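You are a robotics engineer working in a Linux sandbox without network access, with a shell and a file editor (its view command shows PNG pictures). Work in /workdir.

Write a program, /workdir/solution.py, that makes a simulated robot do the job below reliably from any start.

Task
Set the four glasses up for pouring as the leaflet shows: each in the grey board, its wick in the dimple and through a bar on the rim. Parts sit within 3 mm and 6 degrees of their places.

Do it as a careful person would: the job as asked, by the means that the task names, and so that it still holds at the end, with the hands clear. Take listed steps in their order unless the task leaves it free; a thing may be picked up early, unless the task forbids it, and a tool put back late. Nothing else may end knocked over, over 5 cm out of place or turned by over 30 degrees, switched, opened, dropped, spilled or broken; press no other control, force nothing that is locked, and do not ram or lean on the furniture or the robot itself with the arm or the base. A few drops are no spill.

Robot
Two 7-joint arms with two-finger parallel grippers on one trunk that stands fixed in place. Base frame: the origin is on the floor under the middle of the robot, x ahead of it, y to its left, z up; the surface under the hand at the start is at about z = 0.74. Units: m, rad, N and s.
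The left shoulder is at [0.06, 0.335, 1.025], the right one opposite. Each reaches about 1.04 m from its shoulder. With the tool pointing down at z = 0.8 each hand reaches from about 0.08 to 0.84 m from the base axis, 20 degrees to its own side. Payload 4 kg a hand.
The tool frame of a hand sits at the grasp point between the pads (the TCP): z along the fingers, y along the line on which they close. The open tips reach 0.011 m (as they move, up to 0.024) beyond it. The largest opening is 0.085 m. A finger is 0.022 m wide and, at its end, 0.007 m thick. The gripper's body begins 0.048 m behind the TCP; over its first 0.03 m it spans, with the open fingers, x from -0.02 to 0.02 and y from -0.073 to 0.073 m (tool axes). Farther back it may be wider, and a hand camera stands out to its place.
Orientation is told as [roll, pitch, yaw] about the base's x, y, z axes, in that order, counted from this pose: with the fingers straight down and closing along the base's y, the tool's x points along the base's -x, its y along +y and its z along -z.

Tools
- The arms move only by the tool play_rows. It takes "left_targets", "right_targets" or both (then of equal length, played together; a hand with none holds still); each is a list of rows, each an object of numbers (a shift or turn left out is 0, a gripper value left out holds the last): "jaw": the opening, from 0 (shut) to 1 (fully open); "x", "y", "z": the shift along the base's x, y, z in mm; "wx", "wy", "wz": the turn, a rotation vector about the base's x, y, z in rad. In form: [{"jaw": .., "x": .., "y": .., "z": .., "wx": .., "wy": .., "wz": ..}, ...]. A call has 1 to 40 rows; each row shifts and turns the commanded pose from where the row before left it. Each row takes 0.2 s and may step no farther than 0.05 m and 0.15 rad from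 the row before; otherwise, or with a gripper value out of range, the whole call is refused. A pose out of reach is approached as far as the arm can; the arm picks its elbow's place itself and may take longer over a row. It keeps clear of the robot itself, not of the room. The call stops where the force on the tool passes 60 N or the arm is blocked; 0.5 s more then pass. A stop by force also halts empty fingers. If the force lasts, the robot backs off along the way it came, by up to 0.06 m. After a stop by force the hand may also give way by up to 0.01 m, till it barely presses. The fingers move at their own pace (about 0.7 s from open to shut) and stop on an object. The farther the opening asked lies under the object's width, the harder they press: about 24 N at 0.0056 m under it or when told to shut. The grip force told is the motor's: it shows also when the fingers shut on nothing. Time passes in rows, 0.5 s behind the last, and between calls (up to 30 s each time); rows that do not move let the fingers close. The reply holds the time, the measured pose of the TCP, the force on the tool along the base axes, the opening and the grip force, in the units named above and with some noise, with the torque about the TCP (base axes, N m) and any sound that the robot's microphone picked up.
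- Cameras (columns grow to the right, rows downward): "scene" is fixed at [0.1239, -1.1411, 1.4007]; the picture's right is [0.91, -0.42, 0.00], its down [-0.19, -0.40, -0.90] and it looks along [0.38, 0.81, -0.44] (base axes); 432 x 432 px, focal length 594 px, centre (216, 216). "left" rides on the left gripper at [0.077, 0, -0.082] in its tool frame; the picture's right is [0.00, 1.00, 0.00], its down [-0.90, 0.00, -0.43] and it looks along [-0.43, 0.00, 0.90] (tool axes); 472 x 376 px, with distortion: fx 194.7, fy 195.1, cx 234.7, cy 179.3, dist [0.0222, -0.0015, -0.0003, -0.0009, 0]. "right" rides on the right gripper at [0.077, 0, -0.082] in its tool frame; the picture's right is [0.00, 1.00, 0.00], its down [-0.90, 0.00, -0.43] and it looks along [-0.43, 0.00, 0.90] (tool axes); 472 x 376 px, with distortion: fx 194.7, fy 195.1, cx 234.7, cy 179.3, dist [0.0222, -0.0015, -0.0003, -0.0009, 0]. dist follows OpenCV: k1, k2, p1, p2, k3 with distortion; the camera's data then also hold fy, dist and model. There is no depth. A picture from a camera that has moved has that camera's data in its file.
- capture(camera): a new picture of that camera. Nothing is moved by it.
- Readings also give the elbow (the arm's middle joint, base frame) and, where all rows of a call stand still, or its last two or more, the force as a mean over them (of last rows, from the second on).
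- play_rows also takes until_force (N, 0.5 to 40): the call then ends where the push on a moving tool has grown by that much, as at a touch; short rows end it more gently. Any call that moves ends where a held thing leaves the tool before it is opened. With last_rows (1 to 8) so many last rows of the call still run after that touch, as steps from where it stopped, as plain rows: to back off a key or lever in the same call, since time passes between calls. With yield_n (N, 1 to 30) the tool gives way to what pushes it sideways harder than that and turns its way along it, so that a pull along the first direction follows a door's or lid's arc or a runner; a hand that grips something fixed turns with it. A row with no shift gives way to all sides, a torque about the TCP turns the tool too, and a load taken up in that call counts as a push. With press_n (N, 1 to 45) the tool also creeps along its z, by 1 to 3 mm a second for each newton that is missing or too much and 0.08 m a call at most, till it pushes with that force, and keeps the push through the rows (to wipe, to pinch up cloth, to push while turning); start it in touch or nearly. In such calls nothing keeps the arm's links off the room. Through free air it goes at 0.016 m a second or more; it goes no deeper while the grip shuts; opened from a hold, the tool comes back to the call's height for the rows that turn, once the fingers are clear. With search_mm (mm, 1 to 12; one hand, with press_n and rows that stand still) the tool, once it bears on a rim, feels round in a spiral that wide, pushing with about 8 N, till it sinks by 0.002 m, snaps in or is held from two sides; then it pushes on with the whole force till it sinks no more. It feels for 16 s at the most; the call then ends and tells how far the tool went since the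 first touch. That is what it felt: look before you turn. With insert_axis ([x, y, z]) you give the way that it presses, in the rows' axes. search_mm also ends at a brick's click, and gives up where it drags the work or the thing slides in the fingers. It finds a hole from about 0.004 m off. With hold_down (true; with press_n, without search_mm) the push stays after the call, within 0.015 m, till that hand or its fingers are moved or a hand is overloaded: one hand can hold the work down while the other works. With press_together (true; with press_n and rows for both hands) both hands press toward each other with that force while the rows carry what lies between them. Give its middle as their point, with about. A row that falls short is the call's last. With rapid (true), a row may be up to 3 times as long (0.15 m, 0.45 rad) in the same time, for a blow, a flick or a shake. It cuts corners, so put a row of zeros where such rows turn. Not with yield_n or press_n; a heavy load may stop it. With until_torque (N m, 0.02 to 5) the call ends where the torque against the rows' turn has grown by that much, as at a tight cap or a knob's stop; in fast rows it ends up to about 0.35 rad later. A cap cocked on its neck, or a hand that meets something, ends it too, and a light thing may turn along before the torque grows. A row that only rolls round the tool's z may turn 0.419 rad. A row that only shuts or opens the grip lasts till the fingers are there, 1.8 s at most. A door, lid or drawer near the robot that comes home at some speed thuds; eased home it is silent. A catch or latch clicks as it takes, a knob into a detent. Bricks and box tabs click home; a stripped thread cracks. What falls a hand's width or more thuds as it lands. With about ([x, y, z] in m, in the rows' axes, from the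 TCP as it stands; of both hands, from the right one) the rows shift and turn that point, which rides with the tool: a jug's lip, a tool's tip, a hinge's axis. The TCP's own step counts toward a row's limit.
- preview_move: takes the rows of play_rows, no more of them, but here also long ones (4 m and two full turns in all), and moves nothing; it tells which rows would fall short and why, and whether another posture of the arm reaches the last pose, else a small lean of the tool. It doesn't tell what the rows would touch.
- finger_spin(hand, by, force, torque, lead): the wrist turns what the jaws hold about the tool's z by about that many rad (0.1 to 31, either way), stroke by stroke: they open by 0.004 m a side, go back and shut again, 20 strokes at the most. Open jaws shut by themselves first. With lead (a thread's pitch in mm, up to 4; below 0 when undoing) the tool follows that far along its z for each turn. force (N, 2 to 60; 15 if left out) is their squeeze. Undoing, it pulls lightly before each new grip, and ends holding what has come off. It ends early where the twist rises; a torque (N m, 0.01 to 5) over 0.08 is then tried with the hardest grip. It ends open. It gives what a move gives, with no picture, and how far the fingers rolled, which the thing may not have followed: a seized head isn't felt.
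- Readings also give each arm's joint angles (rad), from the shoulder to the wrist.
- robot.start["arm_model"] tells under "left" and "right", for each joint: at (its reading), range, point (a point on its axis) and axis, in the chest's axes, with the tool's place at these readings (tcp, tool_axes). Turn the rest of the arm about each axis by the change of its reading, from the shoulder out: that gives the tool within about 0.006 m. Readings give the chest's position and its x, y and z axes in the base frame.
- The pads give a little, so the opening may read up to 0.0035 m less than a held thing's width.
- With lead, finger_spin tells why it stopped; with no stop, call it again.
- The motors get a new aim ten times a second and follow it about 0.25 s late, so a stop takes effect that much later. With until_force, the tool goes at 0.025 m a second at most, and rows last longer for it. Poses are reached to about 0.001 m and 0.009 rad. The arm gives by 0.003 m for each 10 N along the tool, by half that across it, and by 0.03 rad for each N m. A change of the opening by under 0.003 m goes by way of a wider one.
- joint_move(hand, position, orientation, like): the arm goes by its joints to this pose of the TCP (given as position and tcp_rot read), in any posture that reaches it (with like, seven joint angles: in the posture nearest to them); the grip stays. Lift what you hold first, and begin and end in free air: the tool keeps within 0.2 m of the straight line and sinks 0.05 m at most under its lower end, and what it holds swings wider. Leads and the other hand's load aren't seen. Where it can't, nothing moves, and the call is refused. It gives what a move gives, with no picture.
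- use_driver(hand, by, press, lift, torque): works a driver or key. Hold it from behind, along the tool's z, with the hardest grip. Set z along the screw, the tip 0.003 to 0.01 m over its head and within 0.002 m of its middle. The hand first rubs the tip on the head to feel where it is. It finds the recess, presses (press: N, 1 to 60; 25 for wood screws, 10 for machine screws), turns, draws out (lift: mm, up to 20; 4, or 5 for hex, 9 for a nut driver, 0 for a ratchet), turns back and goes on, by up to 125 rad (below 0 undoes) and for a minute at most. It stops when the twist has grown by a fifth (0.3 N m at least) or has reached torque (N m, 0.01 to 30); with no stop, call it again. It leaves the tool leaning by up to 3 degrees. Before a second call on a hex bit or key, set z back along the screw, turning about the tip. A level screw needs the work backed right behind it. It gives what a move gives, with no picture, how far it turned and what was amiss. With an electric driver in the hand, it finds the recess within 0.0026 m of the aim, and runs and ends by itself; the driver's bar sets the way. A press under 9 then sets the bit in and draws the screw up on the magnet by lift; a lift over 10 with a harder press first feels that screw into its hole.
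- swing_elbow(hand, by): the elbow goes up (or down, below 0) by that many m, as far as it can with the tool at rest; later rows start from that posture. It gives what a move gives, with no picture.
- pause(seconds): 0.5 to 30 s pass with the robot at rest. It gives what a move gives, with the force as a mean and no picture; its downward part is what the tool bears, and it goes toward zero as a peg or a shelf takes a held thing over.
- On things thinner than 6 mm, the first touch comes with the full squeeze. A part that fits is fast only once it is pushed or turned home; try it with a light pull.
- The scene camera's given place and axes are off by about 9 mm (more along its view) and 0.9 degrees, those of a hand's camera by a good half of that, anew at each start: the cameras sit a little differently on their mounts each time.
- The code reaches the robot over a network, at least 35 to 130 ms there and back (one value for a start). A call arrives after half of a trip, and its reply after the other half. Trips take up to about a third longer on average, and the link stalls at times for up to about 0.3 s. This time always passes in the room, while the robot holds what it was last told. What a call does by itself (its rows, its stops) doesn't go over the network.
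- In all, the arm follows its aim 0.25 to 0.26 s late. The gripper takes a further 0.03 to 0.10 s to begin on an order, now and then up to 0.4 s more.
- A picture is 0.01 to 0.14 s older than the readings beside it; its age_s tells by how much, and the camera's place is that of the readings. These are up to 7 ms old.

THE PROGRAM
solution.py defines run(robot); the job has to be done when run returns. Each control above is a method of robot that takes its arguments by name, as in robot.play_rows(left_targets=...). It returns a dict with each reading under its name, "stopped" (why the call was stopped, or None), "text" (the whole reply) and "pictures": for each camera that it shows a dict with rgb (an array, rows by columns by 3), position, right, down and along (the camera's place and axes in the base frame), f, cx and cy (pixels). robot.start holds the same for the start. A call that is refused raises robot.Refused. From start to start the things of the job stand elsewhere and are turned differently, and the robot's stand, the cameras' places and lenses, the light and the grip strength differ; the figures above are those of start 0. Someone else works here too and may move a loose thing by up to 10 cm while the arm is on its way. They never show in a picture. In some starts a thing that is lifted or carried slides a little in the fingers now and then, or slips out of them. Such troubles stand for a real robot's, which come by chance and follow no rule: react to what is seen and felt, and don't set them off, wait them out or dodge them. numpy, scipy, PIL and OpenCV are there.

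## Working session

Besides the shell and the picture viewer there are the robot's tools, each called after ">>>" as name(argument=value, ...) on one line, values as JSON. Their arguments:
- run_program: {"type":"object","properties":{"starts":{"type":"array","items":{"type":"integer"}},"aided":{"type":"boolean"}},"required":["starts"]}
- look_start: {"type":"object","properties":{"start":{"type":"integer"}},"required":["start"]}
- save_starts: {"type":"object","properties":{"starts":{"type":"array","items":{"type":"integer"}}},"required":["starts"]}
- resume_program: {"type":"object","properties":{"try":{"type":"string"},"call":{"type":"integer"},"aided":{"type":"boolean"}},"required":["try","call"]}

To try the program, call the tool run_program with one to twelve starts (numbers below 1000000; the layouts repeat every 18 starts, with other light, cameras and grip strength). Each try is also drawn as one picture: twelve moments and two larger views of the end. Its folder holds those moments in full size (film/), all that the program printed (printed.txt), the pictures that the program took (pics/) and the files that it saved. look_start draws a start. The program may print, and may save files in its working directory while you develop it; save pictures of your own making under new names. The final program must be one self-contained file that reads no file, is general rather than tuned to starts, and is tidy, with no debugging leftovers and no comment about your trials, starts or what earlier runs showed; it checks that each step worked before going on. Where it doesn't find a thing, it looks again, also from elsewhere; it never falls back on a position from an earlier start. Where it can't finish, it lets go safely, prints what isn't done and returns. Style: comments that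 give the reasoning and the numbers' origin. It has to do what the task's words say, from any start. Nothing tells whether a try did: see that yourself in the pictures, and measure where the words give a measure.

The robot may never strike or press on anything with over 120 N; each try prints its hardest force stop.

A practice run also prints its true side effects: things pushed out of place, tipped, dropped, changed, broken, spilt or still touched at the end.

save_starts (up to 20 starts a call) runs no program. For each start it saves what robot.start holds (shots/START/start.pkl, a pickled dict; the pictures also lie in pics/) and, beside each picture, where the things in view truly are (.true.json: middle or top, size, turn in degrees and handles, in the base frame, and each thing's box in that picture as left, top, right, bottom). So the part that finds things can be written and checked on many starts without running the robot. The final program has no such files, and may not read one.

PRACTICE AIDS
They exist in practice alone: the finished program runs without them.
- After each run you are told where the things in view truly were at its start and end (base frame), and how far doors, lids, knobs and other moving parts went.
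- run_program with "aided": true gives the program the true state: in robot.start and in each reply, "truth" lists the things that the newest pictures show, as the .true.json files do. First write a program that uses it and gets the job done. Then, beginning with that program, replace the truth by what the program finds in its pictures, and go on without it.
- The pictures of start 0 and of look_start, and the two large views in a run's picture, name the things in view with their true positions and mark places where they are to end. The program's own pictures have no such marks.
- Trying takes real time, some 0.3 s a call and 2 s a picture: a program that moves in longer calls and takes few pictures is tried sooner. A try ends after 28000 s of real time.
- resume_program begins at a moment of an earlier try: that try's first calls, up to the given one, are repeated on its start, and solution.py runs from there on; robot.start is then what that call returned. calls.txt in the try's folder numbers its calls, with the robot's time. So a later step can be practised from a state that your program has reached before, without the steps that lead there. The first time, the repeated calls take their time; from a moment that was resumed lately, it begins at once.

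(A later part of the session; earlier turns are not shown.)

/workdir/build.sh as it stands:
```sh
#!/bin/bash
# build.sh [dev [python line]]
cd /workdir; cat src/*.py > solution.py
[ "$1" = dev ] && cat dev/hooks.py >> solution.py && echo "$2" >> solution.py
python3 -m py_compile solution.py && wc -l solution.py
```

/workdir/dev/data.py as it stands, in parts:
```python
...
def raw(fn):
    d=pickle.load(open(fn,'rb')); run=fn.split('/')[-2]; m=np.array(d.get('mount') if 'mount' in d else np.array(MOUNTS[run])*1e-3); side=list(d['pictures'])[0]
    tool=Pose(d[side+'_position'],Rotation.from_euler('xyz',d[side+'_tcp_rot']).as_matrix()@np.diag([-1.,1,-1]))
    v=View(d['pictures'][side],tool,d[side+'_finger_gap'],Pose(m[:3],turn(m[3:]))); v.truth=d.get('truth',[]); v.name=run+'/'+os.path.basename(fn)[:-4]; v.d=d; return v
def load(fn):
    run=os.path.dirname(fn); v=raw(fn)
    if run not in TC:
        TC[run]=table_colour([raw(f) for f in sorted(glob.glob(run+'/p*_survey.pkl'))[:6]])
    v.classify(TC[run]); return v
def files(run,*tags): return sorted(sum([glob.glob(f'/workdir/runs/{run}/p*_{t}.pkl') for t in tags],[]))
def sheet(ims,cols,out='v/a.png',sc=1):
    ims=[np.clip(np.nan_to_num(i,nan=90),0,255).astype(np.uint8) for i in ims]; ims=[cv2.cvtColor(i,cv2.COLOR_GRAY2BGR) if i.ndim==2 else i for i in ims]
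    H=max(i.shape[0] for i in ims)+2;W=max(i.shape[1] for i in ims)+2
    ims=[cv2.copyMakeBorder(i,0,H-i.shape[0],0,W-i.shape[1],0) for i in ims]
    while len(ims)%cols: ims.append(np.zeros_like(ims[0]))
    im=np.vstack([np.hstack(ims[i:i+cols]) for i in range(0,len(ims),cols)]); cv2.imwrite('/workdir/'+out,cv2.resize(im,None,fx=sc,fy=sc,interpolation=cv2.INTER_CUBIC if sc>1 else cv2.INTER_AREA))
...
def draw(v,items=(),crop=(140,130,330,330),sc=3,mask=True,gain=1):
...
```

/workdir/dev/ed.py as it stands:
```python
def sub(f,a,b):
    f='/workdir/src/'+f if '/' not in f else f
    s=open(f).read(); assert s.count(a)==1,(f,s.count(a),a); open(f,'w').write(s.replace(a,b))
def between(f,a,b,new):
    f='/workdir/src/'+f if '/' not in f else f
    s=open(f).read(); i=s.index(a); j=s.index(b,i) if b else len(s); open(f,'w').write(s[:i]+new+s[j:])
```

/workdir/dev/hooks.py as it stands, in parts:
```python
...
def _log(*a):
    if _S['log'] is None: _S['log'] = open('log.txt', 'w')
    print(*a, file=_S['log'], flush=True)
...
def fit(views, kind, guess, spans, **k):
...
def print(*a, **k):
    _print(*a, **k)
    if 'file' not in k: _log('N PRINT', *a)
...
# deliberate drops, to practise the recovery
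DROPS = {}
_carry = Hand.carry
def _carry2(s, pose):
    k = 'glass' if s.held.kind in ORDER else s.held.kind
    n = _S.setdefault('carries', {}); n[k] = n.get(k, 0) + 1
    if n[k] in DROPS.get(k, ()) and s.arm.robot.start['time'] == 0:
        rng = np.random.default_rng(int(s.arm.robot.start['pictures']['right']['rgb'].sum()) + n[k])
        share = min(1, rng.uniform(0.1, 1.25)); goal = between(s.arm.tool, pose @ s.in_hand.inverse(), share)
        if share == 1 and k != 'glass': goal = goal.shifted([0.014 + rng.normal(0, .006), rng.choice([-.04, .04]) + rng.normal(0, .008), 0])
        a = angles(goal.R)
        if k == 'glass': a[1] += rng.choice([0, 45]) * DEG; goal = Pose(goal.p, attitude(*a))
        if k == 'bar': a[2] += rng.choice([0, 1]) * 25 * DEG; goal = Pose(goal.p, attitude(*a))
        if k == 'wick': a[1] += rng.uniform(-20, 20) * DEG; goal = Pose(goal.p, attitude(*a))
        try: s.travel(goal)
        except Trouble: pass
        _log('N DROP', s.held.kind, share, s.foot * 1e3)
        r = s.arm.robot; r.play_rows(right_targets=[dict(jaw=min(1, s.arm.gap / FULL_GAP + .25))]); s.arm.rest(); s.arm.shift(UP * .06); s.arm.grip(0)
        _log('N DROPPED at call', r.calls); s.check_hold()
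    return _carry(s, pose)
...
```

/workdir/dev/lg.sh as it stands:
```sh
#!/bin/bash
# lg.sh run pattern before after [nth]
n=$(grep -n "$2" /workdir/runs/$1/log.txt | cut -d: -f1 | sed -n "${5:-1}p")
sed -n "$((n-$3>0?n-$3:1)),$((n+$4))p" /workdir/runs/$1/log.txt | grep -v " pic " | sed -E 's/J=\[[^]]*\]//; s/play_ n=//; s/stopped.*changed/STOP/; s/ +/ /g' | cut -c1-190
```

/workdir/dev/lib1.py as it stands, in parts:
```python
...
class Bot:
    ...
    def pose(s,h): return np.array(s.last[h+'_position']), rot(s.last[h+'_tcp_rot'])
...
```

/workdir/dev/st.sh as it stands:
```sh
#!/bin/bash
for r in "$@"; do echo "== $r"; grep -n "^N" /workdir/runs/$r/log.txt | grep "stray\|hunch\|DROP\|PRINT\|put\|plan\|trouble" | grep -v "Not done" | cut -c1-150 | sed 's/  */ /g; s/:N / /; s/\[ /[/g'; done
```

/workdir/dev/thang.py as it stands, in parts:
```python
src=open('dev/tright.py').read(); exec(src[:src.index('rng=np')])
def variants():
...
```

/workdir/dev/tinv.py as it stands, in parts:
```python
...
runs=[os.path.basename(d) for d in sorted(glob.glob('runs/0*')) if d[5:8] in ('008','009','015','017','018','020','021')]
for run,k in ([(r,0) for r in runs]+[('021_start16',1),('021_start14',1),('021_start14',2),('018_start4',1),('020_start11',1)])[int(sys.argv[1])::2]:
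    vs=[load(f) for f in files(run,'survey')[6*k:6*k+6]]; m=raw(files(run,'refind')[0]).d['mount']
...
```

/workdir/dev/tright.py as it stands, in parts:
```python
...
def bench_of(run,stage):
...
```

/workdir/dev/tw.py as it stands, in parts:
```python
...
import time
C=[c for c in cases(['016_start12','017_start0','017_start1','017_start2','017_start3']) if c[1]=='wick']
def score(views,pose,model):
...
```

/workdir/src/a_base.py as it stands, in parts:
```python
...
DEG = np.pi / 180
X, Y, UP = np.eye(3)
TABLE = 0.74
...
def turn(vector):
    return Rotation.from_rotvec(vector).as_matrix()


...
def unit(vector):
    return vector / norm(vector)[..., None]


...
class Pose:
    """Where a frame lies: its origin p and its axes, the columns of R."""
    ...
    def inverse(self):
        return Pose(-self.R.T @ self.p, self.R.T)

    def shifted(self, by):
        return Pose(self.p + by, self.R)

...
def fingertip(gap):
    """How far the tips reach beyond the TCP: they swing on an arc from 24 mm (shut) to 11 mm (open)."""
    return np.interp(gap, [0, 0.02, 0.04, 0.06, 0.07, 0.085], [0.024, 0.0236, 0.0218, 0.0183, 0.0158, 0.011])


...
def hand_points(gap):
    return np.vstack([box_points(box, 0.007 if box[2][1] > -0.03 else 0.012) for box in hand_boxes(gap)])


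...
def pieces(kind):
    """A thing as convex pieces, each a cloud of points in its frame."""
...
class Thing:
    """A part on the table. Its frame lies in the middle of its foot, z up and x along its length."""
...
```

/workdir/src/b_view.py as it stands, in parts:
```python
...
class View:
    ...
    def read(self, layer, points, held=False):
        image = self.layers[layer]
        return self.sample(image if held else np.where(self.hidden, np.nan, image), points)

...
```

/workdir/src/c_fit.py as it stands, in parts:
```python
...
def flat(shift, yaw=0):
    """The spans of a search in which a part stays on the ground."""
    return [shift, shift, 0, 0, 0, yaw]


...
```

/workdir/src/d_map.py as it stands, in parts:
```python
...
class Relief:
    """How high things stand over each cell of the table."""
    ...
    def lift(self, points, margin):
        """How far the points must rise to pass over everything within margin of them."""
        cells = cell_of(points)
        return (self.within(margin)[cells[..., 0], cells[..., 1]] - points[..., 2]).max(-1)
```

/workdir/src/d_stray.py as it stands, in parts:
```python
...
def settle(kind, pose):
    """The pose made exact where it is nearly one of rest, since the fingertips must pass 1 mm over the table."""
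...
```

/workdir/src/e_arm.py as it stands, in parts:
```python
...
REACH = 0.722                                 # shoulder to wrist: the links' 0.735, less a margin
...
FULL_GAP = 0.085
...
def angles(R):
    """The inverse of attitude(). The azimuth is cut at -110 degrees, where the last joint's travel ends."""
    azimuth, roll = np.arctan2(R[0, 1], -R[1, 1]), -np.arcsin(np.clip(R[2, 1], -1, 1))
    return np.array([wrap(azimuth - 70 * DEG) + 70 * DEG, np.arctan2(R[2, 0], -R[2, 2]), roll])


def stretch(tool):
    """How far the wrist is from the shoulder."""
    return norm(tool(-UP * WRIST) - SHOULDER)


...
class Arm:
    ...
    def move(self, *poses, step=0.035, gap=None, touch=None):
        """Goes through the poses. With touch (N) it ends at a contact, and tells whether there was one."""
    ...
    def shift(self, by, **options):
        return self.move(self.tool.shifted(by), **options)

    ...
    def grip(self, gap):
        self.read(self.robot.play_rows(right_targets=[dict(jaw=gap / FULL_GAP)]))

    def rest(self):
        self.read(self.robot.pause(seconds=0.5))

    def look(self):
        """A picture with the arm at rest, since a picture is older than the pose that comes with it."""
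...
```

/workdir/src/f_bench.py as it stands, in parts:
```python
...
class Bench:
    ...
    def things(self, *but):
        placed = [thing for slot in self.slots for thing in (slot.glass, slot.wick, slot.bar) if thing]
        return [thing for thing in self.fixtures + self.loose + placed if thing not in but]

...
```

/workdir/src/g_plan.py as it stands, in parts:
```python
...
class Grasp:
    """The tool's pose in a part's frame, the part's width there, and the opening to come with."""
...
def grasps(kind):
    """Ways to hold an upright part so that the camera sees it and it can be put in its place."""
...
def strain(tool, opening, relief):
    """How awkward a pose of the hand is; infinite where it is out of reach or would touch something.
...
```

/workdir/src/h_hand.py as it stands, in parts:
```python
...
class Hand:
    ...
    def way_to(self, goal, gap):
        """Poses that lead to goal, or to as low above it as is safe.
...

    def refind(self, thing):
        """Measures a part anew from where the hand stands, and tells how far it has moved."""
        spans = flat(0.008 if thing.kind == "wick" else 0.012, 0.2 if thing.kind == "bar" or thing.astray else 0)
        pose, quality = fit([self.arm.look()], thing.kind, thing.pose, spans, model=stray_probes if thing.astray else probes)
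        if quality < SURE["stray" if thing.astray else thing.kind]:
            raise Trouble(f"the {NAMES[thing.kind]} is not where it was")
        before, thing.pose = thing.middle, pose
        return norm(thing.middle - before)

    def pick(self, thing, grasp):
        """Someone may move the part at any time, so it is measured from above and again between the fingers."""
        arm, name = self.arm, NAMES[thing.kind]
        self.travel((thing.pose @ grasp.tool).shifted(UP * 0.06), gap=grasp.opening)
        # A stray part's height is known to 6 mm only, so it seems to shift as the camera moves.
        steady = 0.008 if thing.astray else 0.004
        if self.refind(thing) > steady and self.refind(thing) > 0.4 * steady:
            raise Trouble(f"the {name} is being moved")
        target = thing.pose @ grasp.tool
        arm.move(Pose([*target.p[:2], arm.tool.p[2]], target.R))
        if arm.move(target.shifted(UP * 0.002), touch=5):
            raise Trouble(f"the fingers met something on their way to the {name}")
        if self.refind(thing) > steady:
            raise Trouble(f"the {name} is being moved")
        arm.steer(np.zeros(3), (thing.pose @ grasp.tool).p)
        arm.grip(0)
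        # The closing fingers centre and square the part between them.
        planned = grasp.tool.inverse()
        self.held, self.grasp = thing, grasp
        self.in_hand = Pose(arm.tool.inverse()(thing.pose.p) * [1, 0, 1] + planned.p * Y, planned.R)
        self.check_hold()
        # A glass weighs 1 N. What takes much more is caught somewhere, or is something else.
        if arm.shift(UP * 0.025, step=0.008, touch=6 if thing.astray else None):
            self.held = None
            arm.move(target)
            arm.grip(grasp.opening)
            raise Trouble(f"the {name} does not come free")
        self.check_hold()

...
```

```bash
cd /workdir && r=$(ls runs | tail -1); grep "HELD\|N refind\|N put\|N plan\|PRINT\|N stray" runs/$r/log.txt | sed -E 's/J=\[[^]]*\]//; s/play_ n=//; s/stopped.*change/STOP/; s/cmd \[[^]]*\]//; s/ +/ /g' | cut -c1-150
```

```text
N stray wick [ 528.5 -140.7 745. ] tilt 90->94 z [-10. 0. 0.] q=0.77 err [0.5 0.3 1. ] ttilt 94
N plan wick [ 575.9 -140.8 748. ] [-0.1 3.6 0. ] 0.003
N refind wick [ 575.9 -140.9 748. ] tilt 94 d=0.1 q=0.78 err [0.5 0.5 1. ] ttilt 94
N refind wick [ 575.5 -140.6 748. ] tilt 94 d=0.6 q=0.73 err [ 0.1 -0.1 1. ] ttilt 94
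 #84 4 t=590.9 [ 539.9 -141. 791.5] [-0.6 3.3 -0.3] gap=2.9 F=[-0.1, 0.3, 0.2] HELD wick [-0.1 -0. -0.4] tilt 94
N put wick [538.9 -78.7 748. ] tilt 94 [-8.1 3.6 0. ]
 #85 8 t=593.1 [503.3 -73.8 796.3] [-8.2 3.7 0.2] gap=2.9 F=[-0.4, -0.1, 0.4] HELD wick [ 0.3 0.1 -0.1] tilt 94
 #86 29 t=597.3 [504. -73.5 766.5] [-8.2 3.6 0.2] gap=2.9 F=[0.5, -0.3, 0.2] STOP HELD wick [-0.4 -0.2 -0.3] tilt 94
 #87 1 t=598.3 [503.9 -73.5 766.5] [-8.2 3.6 0.2] gap=10.8 F=[0.0, 0.0, 0.6] HELD wick [-0.3 -0.2 -1.3] tilt 94
N plan wick [538.9 -78.7 748. ] [81.9 0. -3.6] 0.001
N refind wick [538.9 -77.2 748. ] tilt 94 d=1.4 q=0.77 err [-0.2 0.5 1. ] ttilt 94
N refind wick [547.3 -78.1 748. ] tilt 94 d=8.4 q=0.76 err [ 8.1 -1.4 1. ] ttilt 94
N PRINT Setback: the wick is being moved
N stray wick [491.6 -72. 745. ] tilt 92->94 z [-10. 2. -0.] q=0.78 err [-0.4 0. 1. ] ttilt 94
N plan wick [538.4 -79.1 748. ] [81.3 0. -3.6] 0.001
N refind wick [539. -77.8 748. ] tilt 94 d=1.5 q=0.77 err [-0. 0.3 1. ] ttilt 94
N refind wick [538.5 -77.1 748. ] tilt 94 d=0.8 q=0.78 err [-0.5 0.7 1. ] ttilt 94
 #163 4 t=738.0 [535.8 -77.2 800. ] [82.9 0.3 -3.7] gap=1.1 F=[-0.2, 0.0, 0.8] HELD wick [-0.1 -2.9 0.2] tilt 94
N put wick [521.2 -71.1 748. ] tilt 94 [ 6.3 0. -3.6]
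 #164 14 t=741.4 [520.8 -68.3 805.4] [ 6.5 -0.1 -3.7] gap=1.7 F=[0.0, -0.8, -0.6] HELD wick [-2. -0.6 -0.2] tilt 94
 #165 33 t=745.5 [520.7 -68.4 774.4] [ 6.1 -0.2 -3.7] gap=1.5 F=[0.5, -0.3, 0.6] STOP HELD wick [-2.2 -0.5 -0.2] tilt 94
 #166 1 t=746.8 [520.7 -68.4 774.4] [ 6.1 -0.2 -3.7] gap=10.0 F=[-0.6, 0.2, 0.1] HELD wick [-2.2 -0.5 -0.2] tilt 94
N plan wick [521.2 -71.1 748. ] [ 96.3 -33.6 -0. ] 0.003
N refind wick [519.1 -72.2 748. ] tilt 94 d=2.4 q=0.79 err [-0.3 -1.1 1. ] ttilt 94
N refind wick [518.7 -71. 748. ] tilt 94 d=1.2 q=0.77 err [-0.6 0.1 1. ] ttilt 94
 #180 4 t=767.6 [512.9 -21.6 793.1] [ 96.1 -33.6 0. ] gap=2.6 F=[-0.3, 0.0, 0.0] HELD wick [-0.1 0.5 -0.5] tilt 93
N put wick [492. -72. 740.] tilt 0 [ 0. 60. -0.]
 #181 33 t=774.9 [468.9 -71.3 819.3] [-0. 60. -0.1] gap=2.6 F=[-0.8, 0.0, 0.0] HELD wick [0.4 0.3 0.2] tilt 0
 #182 40 t=779.0 [469.4 -71.8 788.1] [-0. 59.9 -0.1] gap=2.6 F=[0.1, -0.1, 1.0] STOP HELD wick [-0.1 -0.2 -0.5] tilt 0
 #183 1 t=780.0 [469.4 -71.8 788. ] [-0. 59.9 -0.1] gap=10.7 F=[0.2, 0.2, 0.5] HELD wick [-0.1 -0.2 -0.4] tilt 0
N PRINT Not done: socket 1 from the left lacks its wick, bar; socket 2 from the left lacks its wick, bar; socket 3 from the left lacks its wick, bar; 
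```

```bash
cd /workdir && python3 - <<'E'
import sys; sys.path.insert(0,'dev')
from ed import *
between('h_hand.py','    def refind','        pose, quality = fit([self.arm.look()]','''    def refind(self, thing, span):
        """Measures a part anew from where the hand stands, and tells how far it has moved."""
        spans = flat(span, 0.2 if thing.kind == "bar" or thing.astray else 0)
''')
sub('h_hand.py','''        steady = 0.008 if thing.astray else 0.004
        if self.refind(thing) > steady and self.refind(thing) > 0.4 * steady:
''','''        steady, span = 0.008 if thing.astray else 0.004, 0.008 if thing.kind == "wick" else 0.012
        if self.refind(thing, span) > steady and self.refind(thing, span) > 0.4 * steady:
''')
sub('h_hand.py','''        if self.refind(thing) > steady:
''','''        if self.refind(thing, 0.003 if thing.astray else span) > steady:
''')
between('/workdir/dev/hooks.py','        share = min(1','        _log(\'N DROPPED at call\', r.calls)','''        way = s.way_to(pose @ s.in_hand.inverse(), None); share = min(1, rng.uniform(0, SHARE)); i = max(1, int(share * len(way)))
        s.arm.move(*way[:i]); _log('N DROP', s.held.kind, f'{share:.2f}', s.foot * 1e3); r = s.arm.robot
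        try: s.arm.move(*(way[i:i + 4] + way[min(i + 3, len(way) - 1):][:1] * 2), gap=min(FULL_GAP, s.arm.gap + .012))
        except Trouble: pass
        s.arm.rest(); s.arm.shift(UP * .06); s.arm.grip(0)
''')
sub('/workdir/dev/hooks.py','DROPS = {}','DROPS = {}; SHARE = 1.1')
E
./build.sh dev "DROPS = dict(wick=(1,3), bar=(1,3)); ROUNDS = 12"
```

```text
1579 solution.py
```

>>> run_program(starts=[19,20,22], aided=true)

```text
start 19: the program ran to its end; ended at 1979 s after 1120 calls; force stops 0; side effects: none; picture: runs/028_start19/film.png
truly, at the start (base frame, m): amber glass middle [0.532, -0.015, 0.769], turned -136.0 degrees; tabbed wick middle [0.505, -0.181, 0.795], turned -83.0 degrees; wick bar middle [0.499, -0.38, 0.747], turned -163.0 degrees; frosted glass middle [0.487, 0.091, 0.769], turned -91.0 degrees; tabbed wick middle [0.51, -0.223, 0.795], turned -83.0 degrees; wick bar middle [0.542, -0.47, 0.747], turned 53.0 degrees; frosted glass middle [0.502, -0.105, 0.769], turned 3.0 degrees; tabbed wick middle [0.515, -0.265, 0.795], turned -83.0 degrees; wick bar middle [0.446, -0.3, 0.747], turned 90.0 degrees; amber glass middle [0.624, 0.004, 0.769], turned 149.0 degrees; tabbed wick middle [0.52, -0.307, 0.795], turned -83.0 degrees; wick bar middle [0.44, -0.484, 0.747], turned 40.0 degrees; wick rest middle [0.512, -0.244, 0.746], turned -83.0 degrees; pouring board middle [0.63, -0.22, 0.752], turned -90.0 degrees; gift tray middle [0.602, 0.325, 0.755], turned -90.0 degrees; leaflet middle [0.879, -0.149, 0.873], turned -75.0 degrees
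truly, at the end (base frame, m): amber glass middle [0.631, -0.34, 0.781], turned -90.0 degrees; tabbed wick middle [0.631, -0.099, 0.803], turned -65.0 degrees; wick bar middle [0.57, -0.141, 0.761], turned 180.0 degrees; frosted glass middle [0.63, -0.261, 0.781], turned -45.0 degrees; tabbed wick middle [0.586, -0.276, 0.767], turned -33.0 degrees; wick bar middle [0.629, -0.18, 0.811], turned 0.0 degrees; frosted glass middle [0.63, -0.181, 0.781], turned -12.0 degrees; tabbed wick middle [0.629, -0.181, 0.804], turned -40.0 degrees; wick bar middle [0.631, -0.099, 0.811], turned 180.0 degrees; amber glass middle [0.631, -0.099, 0.781], turned 149.0 degrees; tabbed wick middle [0.63, -0.261, 0.803], turned -81.0 degrees; wick bar middle [0.63, -0.26, 0.811], turned 0.0 degrees; wick rest middle [0.512, -0.244, 0.746], turned -83.0 degrees; pouring board middle [0.63, -0.22, 0.752], turned -90.0 degrees; gift tray middle [0.602, 0.325, 0.755], turned -90.0 degrees
Setback: the wick is not held as it should be
Setback: the wick is not held as it should be
Setback: no wick shows within reach
Setback: no wick shows within reach
Setback: no wick shows within reach
Setback: no wick shows within reach
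Setback: no wick shows within reach
Setback: no wick shows within reach
Setback: the bar is not held as it should be
Setback: the bar is not held as it should be
Not done: socket 4 from the left lacks its wick, bar

start 20: the program ran to its end; ended at 1459 s after 892 calls; force stops 0; side effects: none; picture: runs/028_start20/film.png
truly, at the start (base frame, m): amber glass middle [0.728, -0.107, 0.769], turned -159.0 degrees; tabbed wick middle [0.457, -0.123, 0.795], turned -70.0 degrees; wick bar middle [0.629, -0.546, 0.747], turned -143.0 degrees; frosted glass middle [0.624, 0.078, 0.769], turned -116.0 degrees; tabbed wick middle [0.472, -0.162, 0.795], turned -70.0 degrees; wick bar middle [0.72, -0.487, 0.747], turned -131.0 degrees; frosted glass middle [0.467, -0.027, 0.769], turned 116.0 degrees; tabbed wick middle [0.486, -0.201, 0.795], turned -70.0 degrees; wick bar middle [0.53, -0.336, 0.747], turned -110.0 degrees; amber glass middle [0.526, 0.067, 0.769], turned -76.0 degrees; tabbed wick middle [0.501, -0.241, 0.795], turned -70.0 degrees; wick bar middle [0.601, -0.471, 0.747], turned 159.0 degrees; wick rest middle [0.479, -0.182, 0.746], turned -70.0 degrees; gift tray middle [0.602, 0.325, 0.755], turned -90.0 degrees; pouring board middle [0.63, -0.22, 0.752], turned -90.0 degrees; purple wax rose middle [0.82, 0.28, 0.759], turned -90.0 degrees
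truly, at the end (base frame, m): amber glass middle [0.631, -0.101, 0.781], turned -158.0 degrees; tabbed wick middle [0.63, -0.101, 0.803], turned -120.0 degrees; wick bar middle [0.631, -0.341, 0.811], turned -180.0 degrees; frosted glass middle [0.631, -0.26, 0.781], turned -71.0 degrees; tabbed wick middle [0.63, -0.181, 0.803], turned -40.0 degrees; wick bar middle [0.629, -0.181, 0.811], turned 180.0 degrees; frosted glass middle [0.629, -0.181, 0.781], turned 162.0 degrees; tabbed wick middle [0.631, -0.261, 0.804], turned -41.0 degrees; wick bar middle [0.631, -0.101, 0.811], turned -180.0 degrees; amber glass middle [0.631, -0.34, 0.781], turned -31.0 degrees; tabbed wick middle [0.631, -0.34, 0.804], turned -70.0 degrees; wick bar middle [0.63, -0.26, 0.811], turned 0.0 degrees; wick rest middle [0.479, -0.182, 0.746], turned -70.0 degrees; pouring board middle [0.63, -0.22, 0.752], turned -90.0 degrees; gift tray middle [0.602, 0.325, 0.755], turned -90.0 degrees
Setback: the wick is not held as it should be
Setback: the wick does not sit right
Setback: the wick is not held as it should be
Setback: the bar is not held as it should be
Setback: the bar is not held as it should be
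All four glasses are set up.

start 22: the program ran to its end; ended at 1741 s after 976 calls; force stops 0; side effects: none; picture: runs/028_start22/film.png
truly, at the start (base frame, m): amber glass middle [0.501, -0.011, 0.769], turned 166.0 degrees; tabbed wick middle [0.5, -0.086, 0.795], turned -87.0 degrees; wick bar middle [0.439, -0.15, 0.747], turned -78.0 degrees; frosted glass middle [0.637, 0.049, 0.769], turned -3.0 degrees; tabbed wick middle [0.501, -0.128, 0.795], turned -87.0 degrees; wick bar middle [0.734, -0.508, 0.747], turned -23.0 degrees; frosted glass middle [0.453, 0.123, 0.769], turned -136.0 degrees; tabbed wick middle [0.503, -0.17, 0.795], turned -87.0 degrees; wick bar middle [0.603, -0.402, 0.747], turned -21.0 degrees; amber glass middle [0.832, 0.046, 0.769], turned 137.0 degrees; tabbed wick middle [0.505, -0.212, 0.795], turned -87.0 degrees; wick bar middle [0.687, -0.415, 0.747], turned 77.0 degrees; wick rest middle [0.502, -0.149, 0.746], turned -87.0 degrees; gift tray middle [0.602, 0.375, 0.755], turned -90.0 degrees; pouring board middle [0.63, -0.17, 0.752], turned -90.0 degrees
truly, at the end (base frame, m): amber glass middle [0.631, -0.05, 0.781], turned -164.0 degrees; tabbed wick middle [0.631, -0.21, 0.804], turned -145.0 degrees; wick bar middle [0.451, -0.12, 0.747], turned -47.0 degrees; frosted glass middle [0.63, -0.129, 0.781], turned 71.0 degrees; tabbed wick middle [0.631, -0.05, 0.804], turned -43.0 degrees; wick bar middle [0.63, -0.211, 0.811], turned 0.0 degrees; frosted glass middle [0.631, -0.21, 0.781], turned -91.0 degrees; tabbed wick middle [0.513, 0.023, 0.787], turned -82.0 degrees; wick bar middle [0.63, -0.051, 0.811], turned 0.0 degrees; amber glass middle [0.832, 0.046, 0.769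], turned 137.0 degrees; tabbed wick middle [0.63, -0.129, 0.803], turned -87.0 degrees; wick bar middle [0.629, -0.128, 0.811], turned 179.0 degrees; wick rest middle [0.502, -0.15, 0.746], turned -87.0 degrees; pouring board middle [0.63, -0.17, 0.752], turned -90.0 degrees; gift tray middle [0.602, 0.375, 0.755], turned -90.0 degrees; leaflet middle [0.848, -0.223, 0.873], turned -95.0 degrees
Setback: no amber glass shows within reach
Setback: no amber glass shows within reach
Setback: no amber glass shows within reach
Setback: no amber glass shows within reach
Setback: no amber glass shows within reach
Setback: no amber glass shows within reach
Setback: the wick is not held as it should be
Setback: the wick is not held as it should be
Setback: the bar is not held as it should be
Setback: the bar is not held as it should be
Not done: socket 4 from the left lacks its glass, wick, bar
```

```bash
cd /workdir; grep -n "find_upright amber\|hunches amber\|stray amber\|PRINT" runs/028_start22/log.txt | head -12 | cut -c1-140; export OMP_NUM_THREADS=1; cat > /tmp/t.py <<'E'
src=open('dev/tright.py').read(); exec(src[:src.index('rng=np')])
b=bench_of('028_start22',0)
for t in b.fixtures: print(t.kind,t.pose.p,t.pose.yaw/DEG)
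t=max((t for t in b.loose if t.kind=='amber'),key=lambda t:t.pose.p[0]); rel=Relief(b.things(t))
for g in grasps('amber'):
    T=t.pose@g.tool; s=stretch(T.shifted(UP*.06)); l=rel.lift(T(hand_points(g.opening)),.004)
    if s<REACH+.012 and l<.02: print(np.round(angles(T.R)/DEG),round(s,3),round(l,4))
vs=[load(f) for f in files('028_start22','survey')[:6]]
sheet([draw(v,[(np.vstack([t.pose(p) for t in b.fixtures if t.kind=='leaflet' for p in pieces('leaflet')]),(0,0,255))],crop=(0,0,472,376),sc=1) for v in vs[2:5]],3)
E
python3 /tmp/t.py
```

```text
34:N find_upright amber [831.8  44.6 740. ] tilt 0 d=7.1 q=0.47 err [-0.2 -1.4  0. ] ttilt 0
35:N find_upright amber [501.9 -10.6 740. ] tilt 0 d=5.0 q=0.58 err [0.9 0.4 0. ] ttilt 0
149:N PRINT Setback: no amber glass shows within reach
196:N find_upright amber [831.6  44.8 740. ] tilt 0 d=8.5 q=0.52 err [-0.4 -1.2  0. ] ttilt 0
206:N PRINT Setback: no amber glass shows within reach
253:N find_upright amber [831.9  44.7 740. ] tilt 0 d=6.9 q=0.47 err [-0.1 -1.3  0. ] ttilt 0
263:N PRINT Setback: no amber glass shows within reach
311:N find_upright amber [832.2  45.4 740. ] tilt 0 d=5.8 q=0.45 err [ 0.2 -0.6  0. ] ttilt 0
320:N PRINT Setback: no amber glass shows within reach
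367:N find_upright amber [831.2  44.8 740. ] tilt 0 d=8.9 q=0.50 err [-0.8 -1.2  0. ] ttilt 0
373:N PRINT Setback: no amber glass shows within reach
421:N find_upright amber [832.   44.6 740. ] tilt 0 d=6.9 q=0.47 err [-0.  -1.4  0. ] ttilt 0
board [ 0.63 -0.17  0.74] -90.05884996180004
leaflet [ 0.85 -0.22  0.74] -96.0
rest [ 0.5  -0.15  0.74] -87.56799842509398
```

View /workdir/v/a.png

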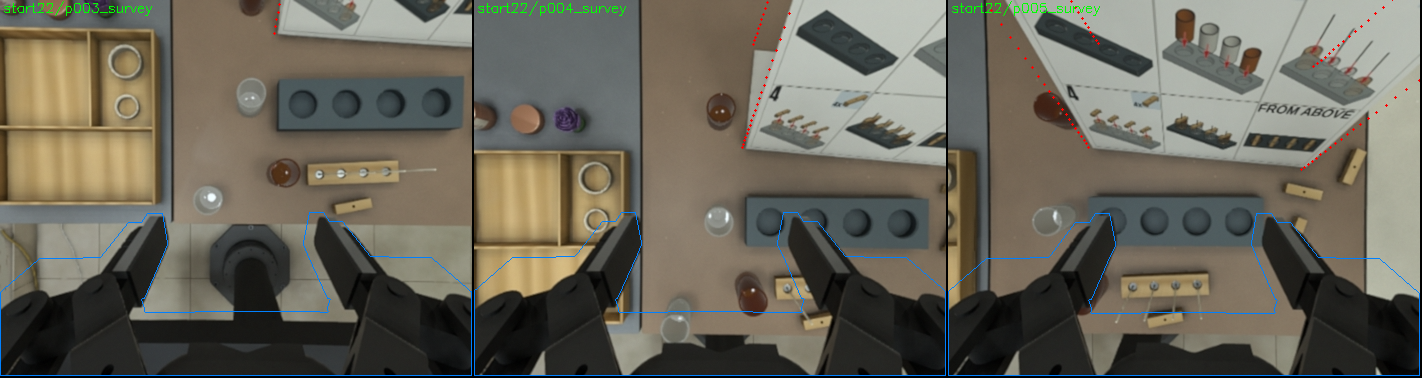

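```bash
cd /workdir && dev/st.sh 028_start19 | tail -n +6 | cut -c1-135 | awk 'NR<24'; dev/st.sh 028_start19 | tail -n 12 | cut -c1-135; dev/lg.sh 028_start20 "does not sit right" 22 0 | cut -c1-150; dev/st.sh 028_start20 | grep -A4 "sit right" | cut -c1-135
```

```text
188 plan wick [505.7 -180.3 748. ] [-45. 15. -0.] 0.003
207 DROP wick 0.86 [582. -119. 834.2]
211 DROPPED at call 192
212 PRINT Setback: the wick is not held as it should be
268 hunches wick 16 [588. -120. 800.5]
277 hunches wick 16 [586.9 -120. 801.5]
278 stray wick [587.1 -119.7 815.5] tilt 0->0 z [0. 0. 10.] q=0.69 err [-0.9 1.3 3.5] ttilt 0
279 plan wick [586.9 -119.8 768. ] [4.1 14.8 -0.1] 0.003
294 put wick [492. -72. 740.] tilt 0 [-0. 15. -0.]
299 plan wick [492. -72. 740.] [0. 15. -0.] 0.003
347 plan wick [510.3 -222.2 748. ] [-45. 15. -0.] 0.003
361 DROP wick 1.00 [615.9 -221.2 847.2]
365 DROPPED at call 330
366 PRINT Setback: the wick is not held as it should be
421 hunches wick 16 [586.8 -273. 766.4]
430 hunches wick 16 [586.5 -272.8 768.1]
431 stray wick [588.5 -270. 766.9] tilt 94->94 z [-5. -9. -1.] q=0.72 err [0.5 1. -0.1] ttilt 96
432 plan wick [515.7 -264.1 748. ] [-45. 15. -0.] 0.003
469 plan wick [520.2 -305.9 748. ] [0. 15. -0.] 0.003
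515 PRINT Setback: no wick shows within reach
571 hunches wick 16 [588. -272.4 766.6]
580 hunches wick 16 [588.1 -270.5 766.2]
581 stray wick [589.1 -269.4 766.9] tilt 93->93 z [-5. -9. -1.] q=0.70 err [1.1 1.6 -0.1] ttilt 96
1061 DROPPED at call 926
1062 PRINT Setback: the bar is not held as it should be
1115 hunches bar 16 [613.1 -220. 771.6]
1124 hunches bar 16 [612.6 -220. 769.4]
1125 stray bar [613.9 -219.5 773.7] tilt 16->16 z [-0. 3. 10.] q=0.59 err [-1.1 -0.5 1.7] ttilt 0
1126 hunches wick 16 [583.5 -280.2 765.4]
1135 hunches wick 16 [583.5 -278.9 765.4]
1136 stray wick [589.2 -269.7 768.7] tilt 99->99 z [-6. -8. -2.] q=0.65 err [3.2 6.3 1.7] ttilt 97
1137 plan bar [614.3 -221.6 766.5] [88.7 -1.1 -3.4] 0.068
1149 put bar [756. -288. 740.] tilt 0 [-0. 15. -0.]
1154 plan bar [756. -288. 740.] [-0. 15. -0.] 0.068
1199 plan bar [440.3 -483. 740. ] [39.3 15. -0. ] 0.018
N measure_glass amber [ 629.9 -100. 752. ] tilt 0 d=0.9 q=0.76 err [0.9 0. 0. ] ttilt 0
 #251 3 t=388.4 [622.4 -99.2 939.2] [-0.1 15. -0.1] gap=3.0 F=[0.6, 0.0, -0.4] cmd [15.5 43.1 0. ] HELD wick [1.8 0.8 5.2] tilt 0
 #252 3 t=389.6 [622.9 -98.9 939.1] [ 0. 15.1 -0. ] gap=3.0 F=[-0.3, -0.2, -0.5] cmd [ 0.4 -0. 0.2] HELD wick [2.2 0.4 5.3] tilt 0
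 #253 22 t=394.6 [622.4 -98.1 852.2] [ 0. 15.1 -0. ] gap=3.0 F=[0.0, -0.5, 0.8] cmd [ 0.1 -0.5 -86.2] HELD wick [1.7 0.6 5.2] tilt 0
 #254 3 t=395.8 [623.7 -99. 853.5] [ 0. 15.1 -0. ] gap=3.0 F=[0.2, -0.5, -0.2] cmd [ 0.3 -0.7 0.3] HELD wick [1.4 0.5 4.9] tilt 0
 #255 3 t=396.9 [623.6 -99. 853.5] [ 0. 15.1 -0. ] gap=3.0 F=[-0.1, 0.2, -0.8] cmd [-0.3 -0.2 -0.3] HELD wick [1.5 0.5 4.9] tilt 0
 #256 3 t=398.1 [622.6 -99.1 853.4] [ 0. 15.1 -0. ] gap=3.0 F=[-1.0, 0.1, 0.0] cmd [-0.3 -0.2 -0.3] HELD wick [1.5 0.6 5. ] tilt 0
 #257 3 t=399.3 [622.5 -99.1 853.2] [ 0. 15.1 -0. ] gap=3.0 F=[-0.3, 0.2, 0.4] cmd [ 0.2 -0.2 -0.3] HELD wick [1.6 0.6 5.2] tilt 0
 #258 3 t=400.5 [623.8 -99.9 852.3] [-0.1 15.1 0. ] gap=3.0 F=[-0.1, 0.6, -0.2] cmd [ 0.3 -0.2 -0.2] HELD wick [2.3 0.4 5.1] tilt 0
 #259 3 t=401.7 [ 622.4 -100. 852. ] [ 0. 15. -0.] gap=3.0 F=[-0.2, 0.4, -0.1] cmd [-0.4 0.2 0.3] HELD wick [1.8 0.5 5.4] tilt 0
 #260 3 t=402.8 [623.7 -99.9 852.4] [ 0. 15.1 -0. ] gap=3.0 F=[-0.5, 0.6, 0.5] cmd [0.4 0.3 0.4] HELD wick [2.4 0.4 5. ] tilt 0
 #261 3 t=404.0 [623.6 -99.1 852.3] [ 0. 15.1 -0. ] gap=3.0 F=[-0.7, 1.1, -0.1] cmd [-0.3 0.2 0.2] HELD wick [1.5 0.6 5.1] tilt 0
 #262 8 t=406.2 [623.5 -99.2 846.7] [ 0. 15.1 -0. ] gap=3.0 F=[0.2, 0.1, -0.4] cmd [ 0. 0. -7.4] HELD wick [1.6 0.7 5.7] tilt 0
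N touch_down wick -1.2
 #263 1 t=407.2 [623.5 -99. 846.7] [ 0.3 15.1 0. ] gap=10.8 F=[0.3, -0.4, -0.7] cmd [0 0 0] HELD wick [-18.4 -3.5 0.7] tilt 23
 #264 2 t=408.2 [624.6 -98.5 902.1] [ 0.3 15.1 0. ] gap=10.8 F=[-0.2, 0.3, -0.7] cmd [ 0. 0. 55.] 
 #265 11 t=411.0 [544.4 18.4 884.4] [-0.1 24.9 -0.1] gap=10.8 F=[-1.0, -0.7, -1.0] cmd [-79.4 117.9 -17. ] 
 #268 17 t=416.1 [ 546.5 -221.1 883.9] [-0. 24.9 0.1] gap=10.8 F=[-0.2, -0.6, 0.3] cmd [ 0.8 -239.6 0.3] 
N read_slot amber [ 628.9 -100.2 752. ] tilt 0 d=1.5 q=0.44 err [-0.1 -0.2 0. ] ttilt 0
N read_slot wick [ 629.9 -100. 756. ] tilt 1 d=0.0 q=0.15 err [18.9 3. 0.5] ttilt 23
N PRINT Setback: the wick does not sit right
301 PRINT Setback: the wick does not sit right
357 hunches wick 16 [615.1 -103. 803.3]
366 hunches wick 16 [612.1 -103.1 806.4]
367 stray wick [610.9 -103.9 807.9] tilt 23->23 z [-4. -1. 9.] q=0.64 err [-1.1 -0.9 4.9] ttilt 23
368 plan wick [629.5 -100.2 764.3] [11.3 23.5 0. ] 0.003
```

```bash
cd /workdir && export OMP_NUM_THREADS=1; dev/st.sh 028_start20 | grep -B7 "sit right" | cut -c1-135; cat > /tmp/t.py <<'E'
src=open('dev/tright.py').read(); exec(src[:src.index('rng=np')])
b=bench_of('028_start19',2); b.slots[3].wick=None
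z=unit(np.array([-.52,-.85,-.07])); t=Thing('wick',settle('wick',Pose(np.array([.5885,-.270,.7669])-z*.0475,np.c_[np.cross(unit(np.cross(UP,z)),z),unit(np.cross(UP,z)),z])))
rel=Relief(b.things())
leans=np.array([l for l in range(-135,136,15) if abs(l)>=30]); beyond=(0.0033-0.011*abs(np.cos(leans*DEG)))/abs(np.sin(leans*DEG))
for h in (.08,.085,.09):
  for o in (.018,.012):
    gs=[Grasp([0,0,h],[0,0,fingertip(0)-d],az,l,.003,o) for az in (0,180) for l,d in zip(leans,beyond)]
    print(h,o,[np.round(angles((t.pose@g.tool).R)/DEG).tolist() for g in gs if strain(t.pose@g.tool,o,rel)<np.inf])
# leaflet errors
for run in ['023_start101','023_start102','023_start104','025_start1','025_start2','025_start21','028_start19','028_start20','028_start22','020_start9','020_start13','021_start16','019_start7','017_start0']:
    b=bench_of(run,0); L=[t for t in b.fixtures if t.kind=='leaflet']; T=[t for f in files(run,'survey')[:6] for t in raw(f).truth if t['name']=='leaflet']
    if L and T:
        P=Pose([*T[0]['centre'][:2],TABLE],turn(UP*T[0]['yaw']*DEG)); C=[[-.21,-.1,0],[.21,-.1,0]]
        print(run,(P.inverse()(L[0].pose(C))-C)[:,:2].ravel()*1e3)
E
python3 /tmp/t.py
```

```text
118 plan frosted [623. 77.3 740. ] [0. 15. -0.] 0.05
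156 plan amber [526.5 66. 740. ] [0. 15. -0.] 0.05
187 plan wick [457.4 -122.7 748. ] [-30. 15. -0.] 0.003
203 DROP wick 0.17 [468. -123.3 782.7]
207 DROPPED at call 189
208 PRINT Setback: the wick is not held as it should be
261 plan wick [463.7 -123.8 748. ] [-45. 15. -0.] 0.003
301 PRINT Setback: the wick does not sit right
0.08 0.018 [[59.0, 64.0, 0.0]]
0.08 0.012 [[59.0, 64.0, 0.0]]
0.085 0.018 [[59.0, 64.0, 0.0]]
0.085 0.012 [[59.0, 34.0, 0.0], [59.0, 49.0, 0.0], [59.0, 64.0, 0.0]]
0.09 0.018 [[59.0, 34.0, 0.0], [59.0, 49.0, 0.0], [59.0, 64.0, 0.0]]
0.09 0.012 [[59.0, 34.0, 0.0], [59.0, 49.0, 0.0], [59.0, 64.0, 0.0]]
023_start101 [0.86 4.03 0.86 4.03]
023_start102 [-2.53  9.95 -2.6   2.62]
023_start104 [-0.78  7.7  -0.85  0.37]
025_start1 [0.17 1.96 0.11 9.29]
025_start2 [1.21 5.96 1.21 5.96]
025_start21 [1.42 5.92 1.42 5.92]
028_start19 [0.17 1.96 0.11 9.29]
028_start20 [0.14 4.   0.14 4.  ]
028_start22 [-1.07  7.75 -1.13  0.42]
020_start9 [0.65 5.06 0.65 5.06]
020_start13 [-0.28  3.99 -0.28  3.99]
021_start16 [-0.14  4.   -0.14  4.  ]
019_start7 [1.33 1.72 1.26 9.05]
017_start0 [-1.  6. -1.  6.]
```

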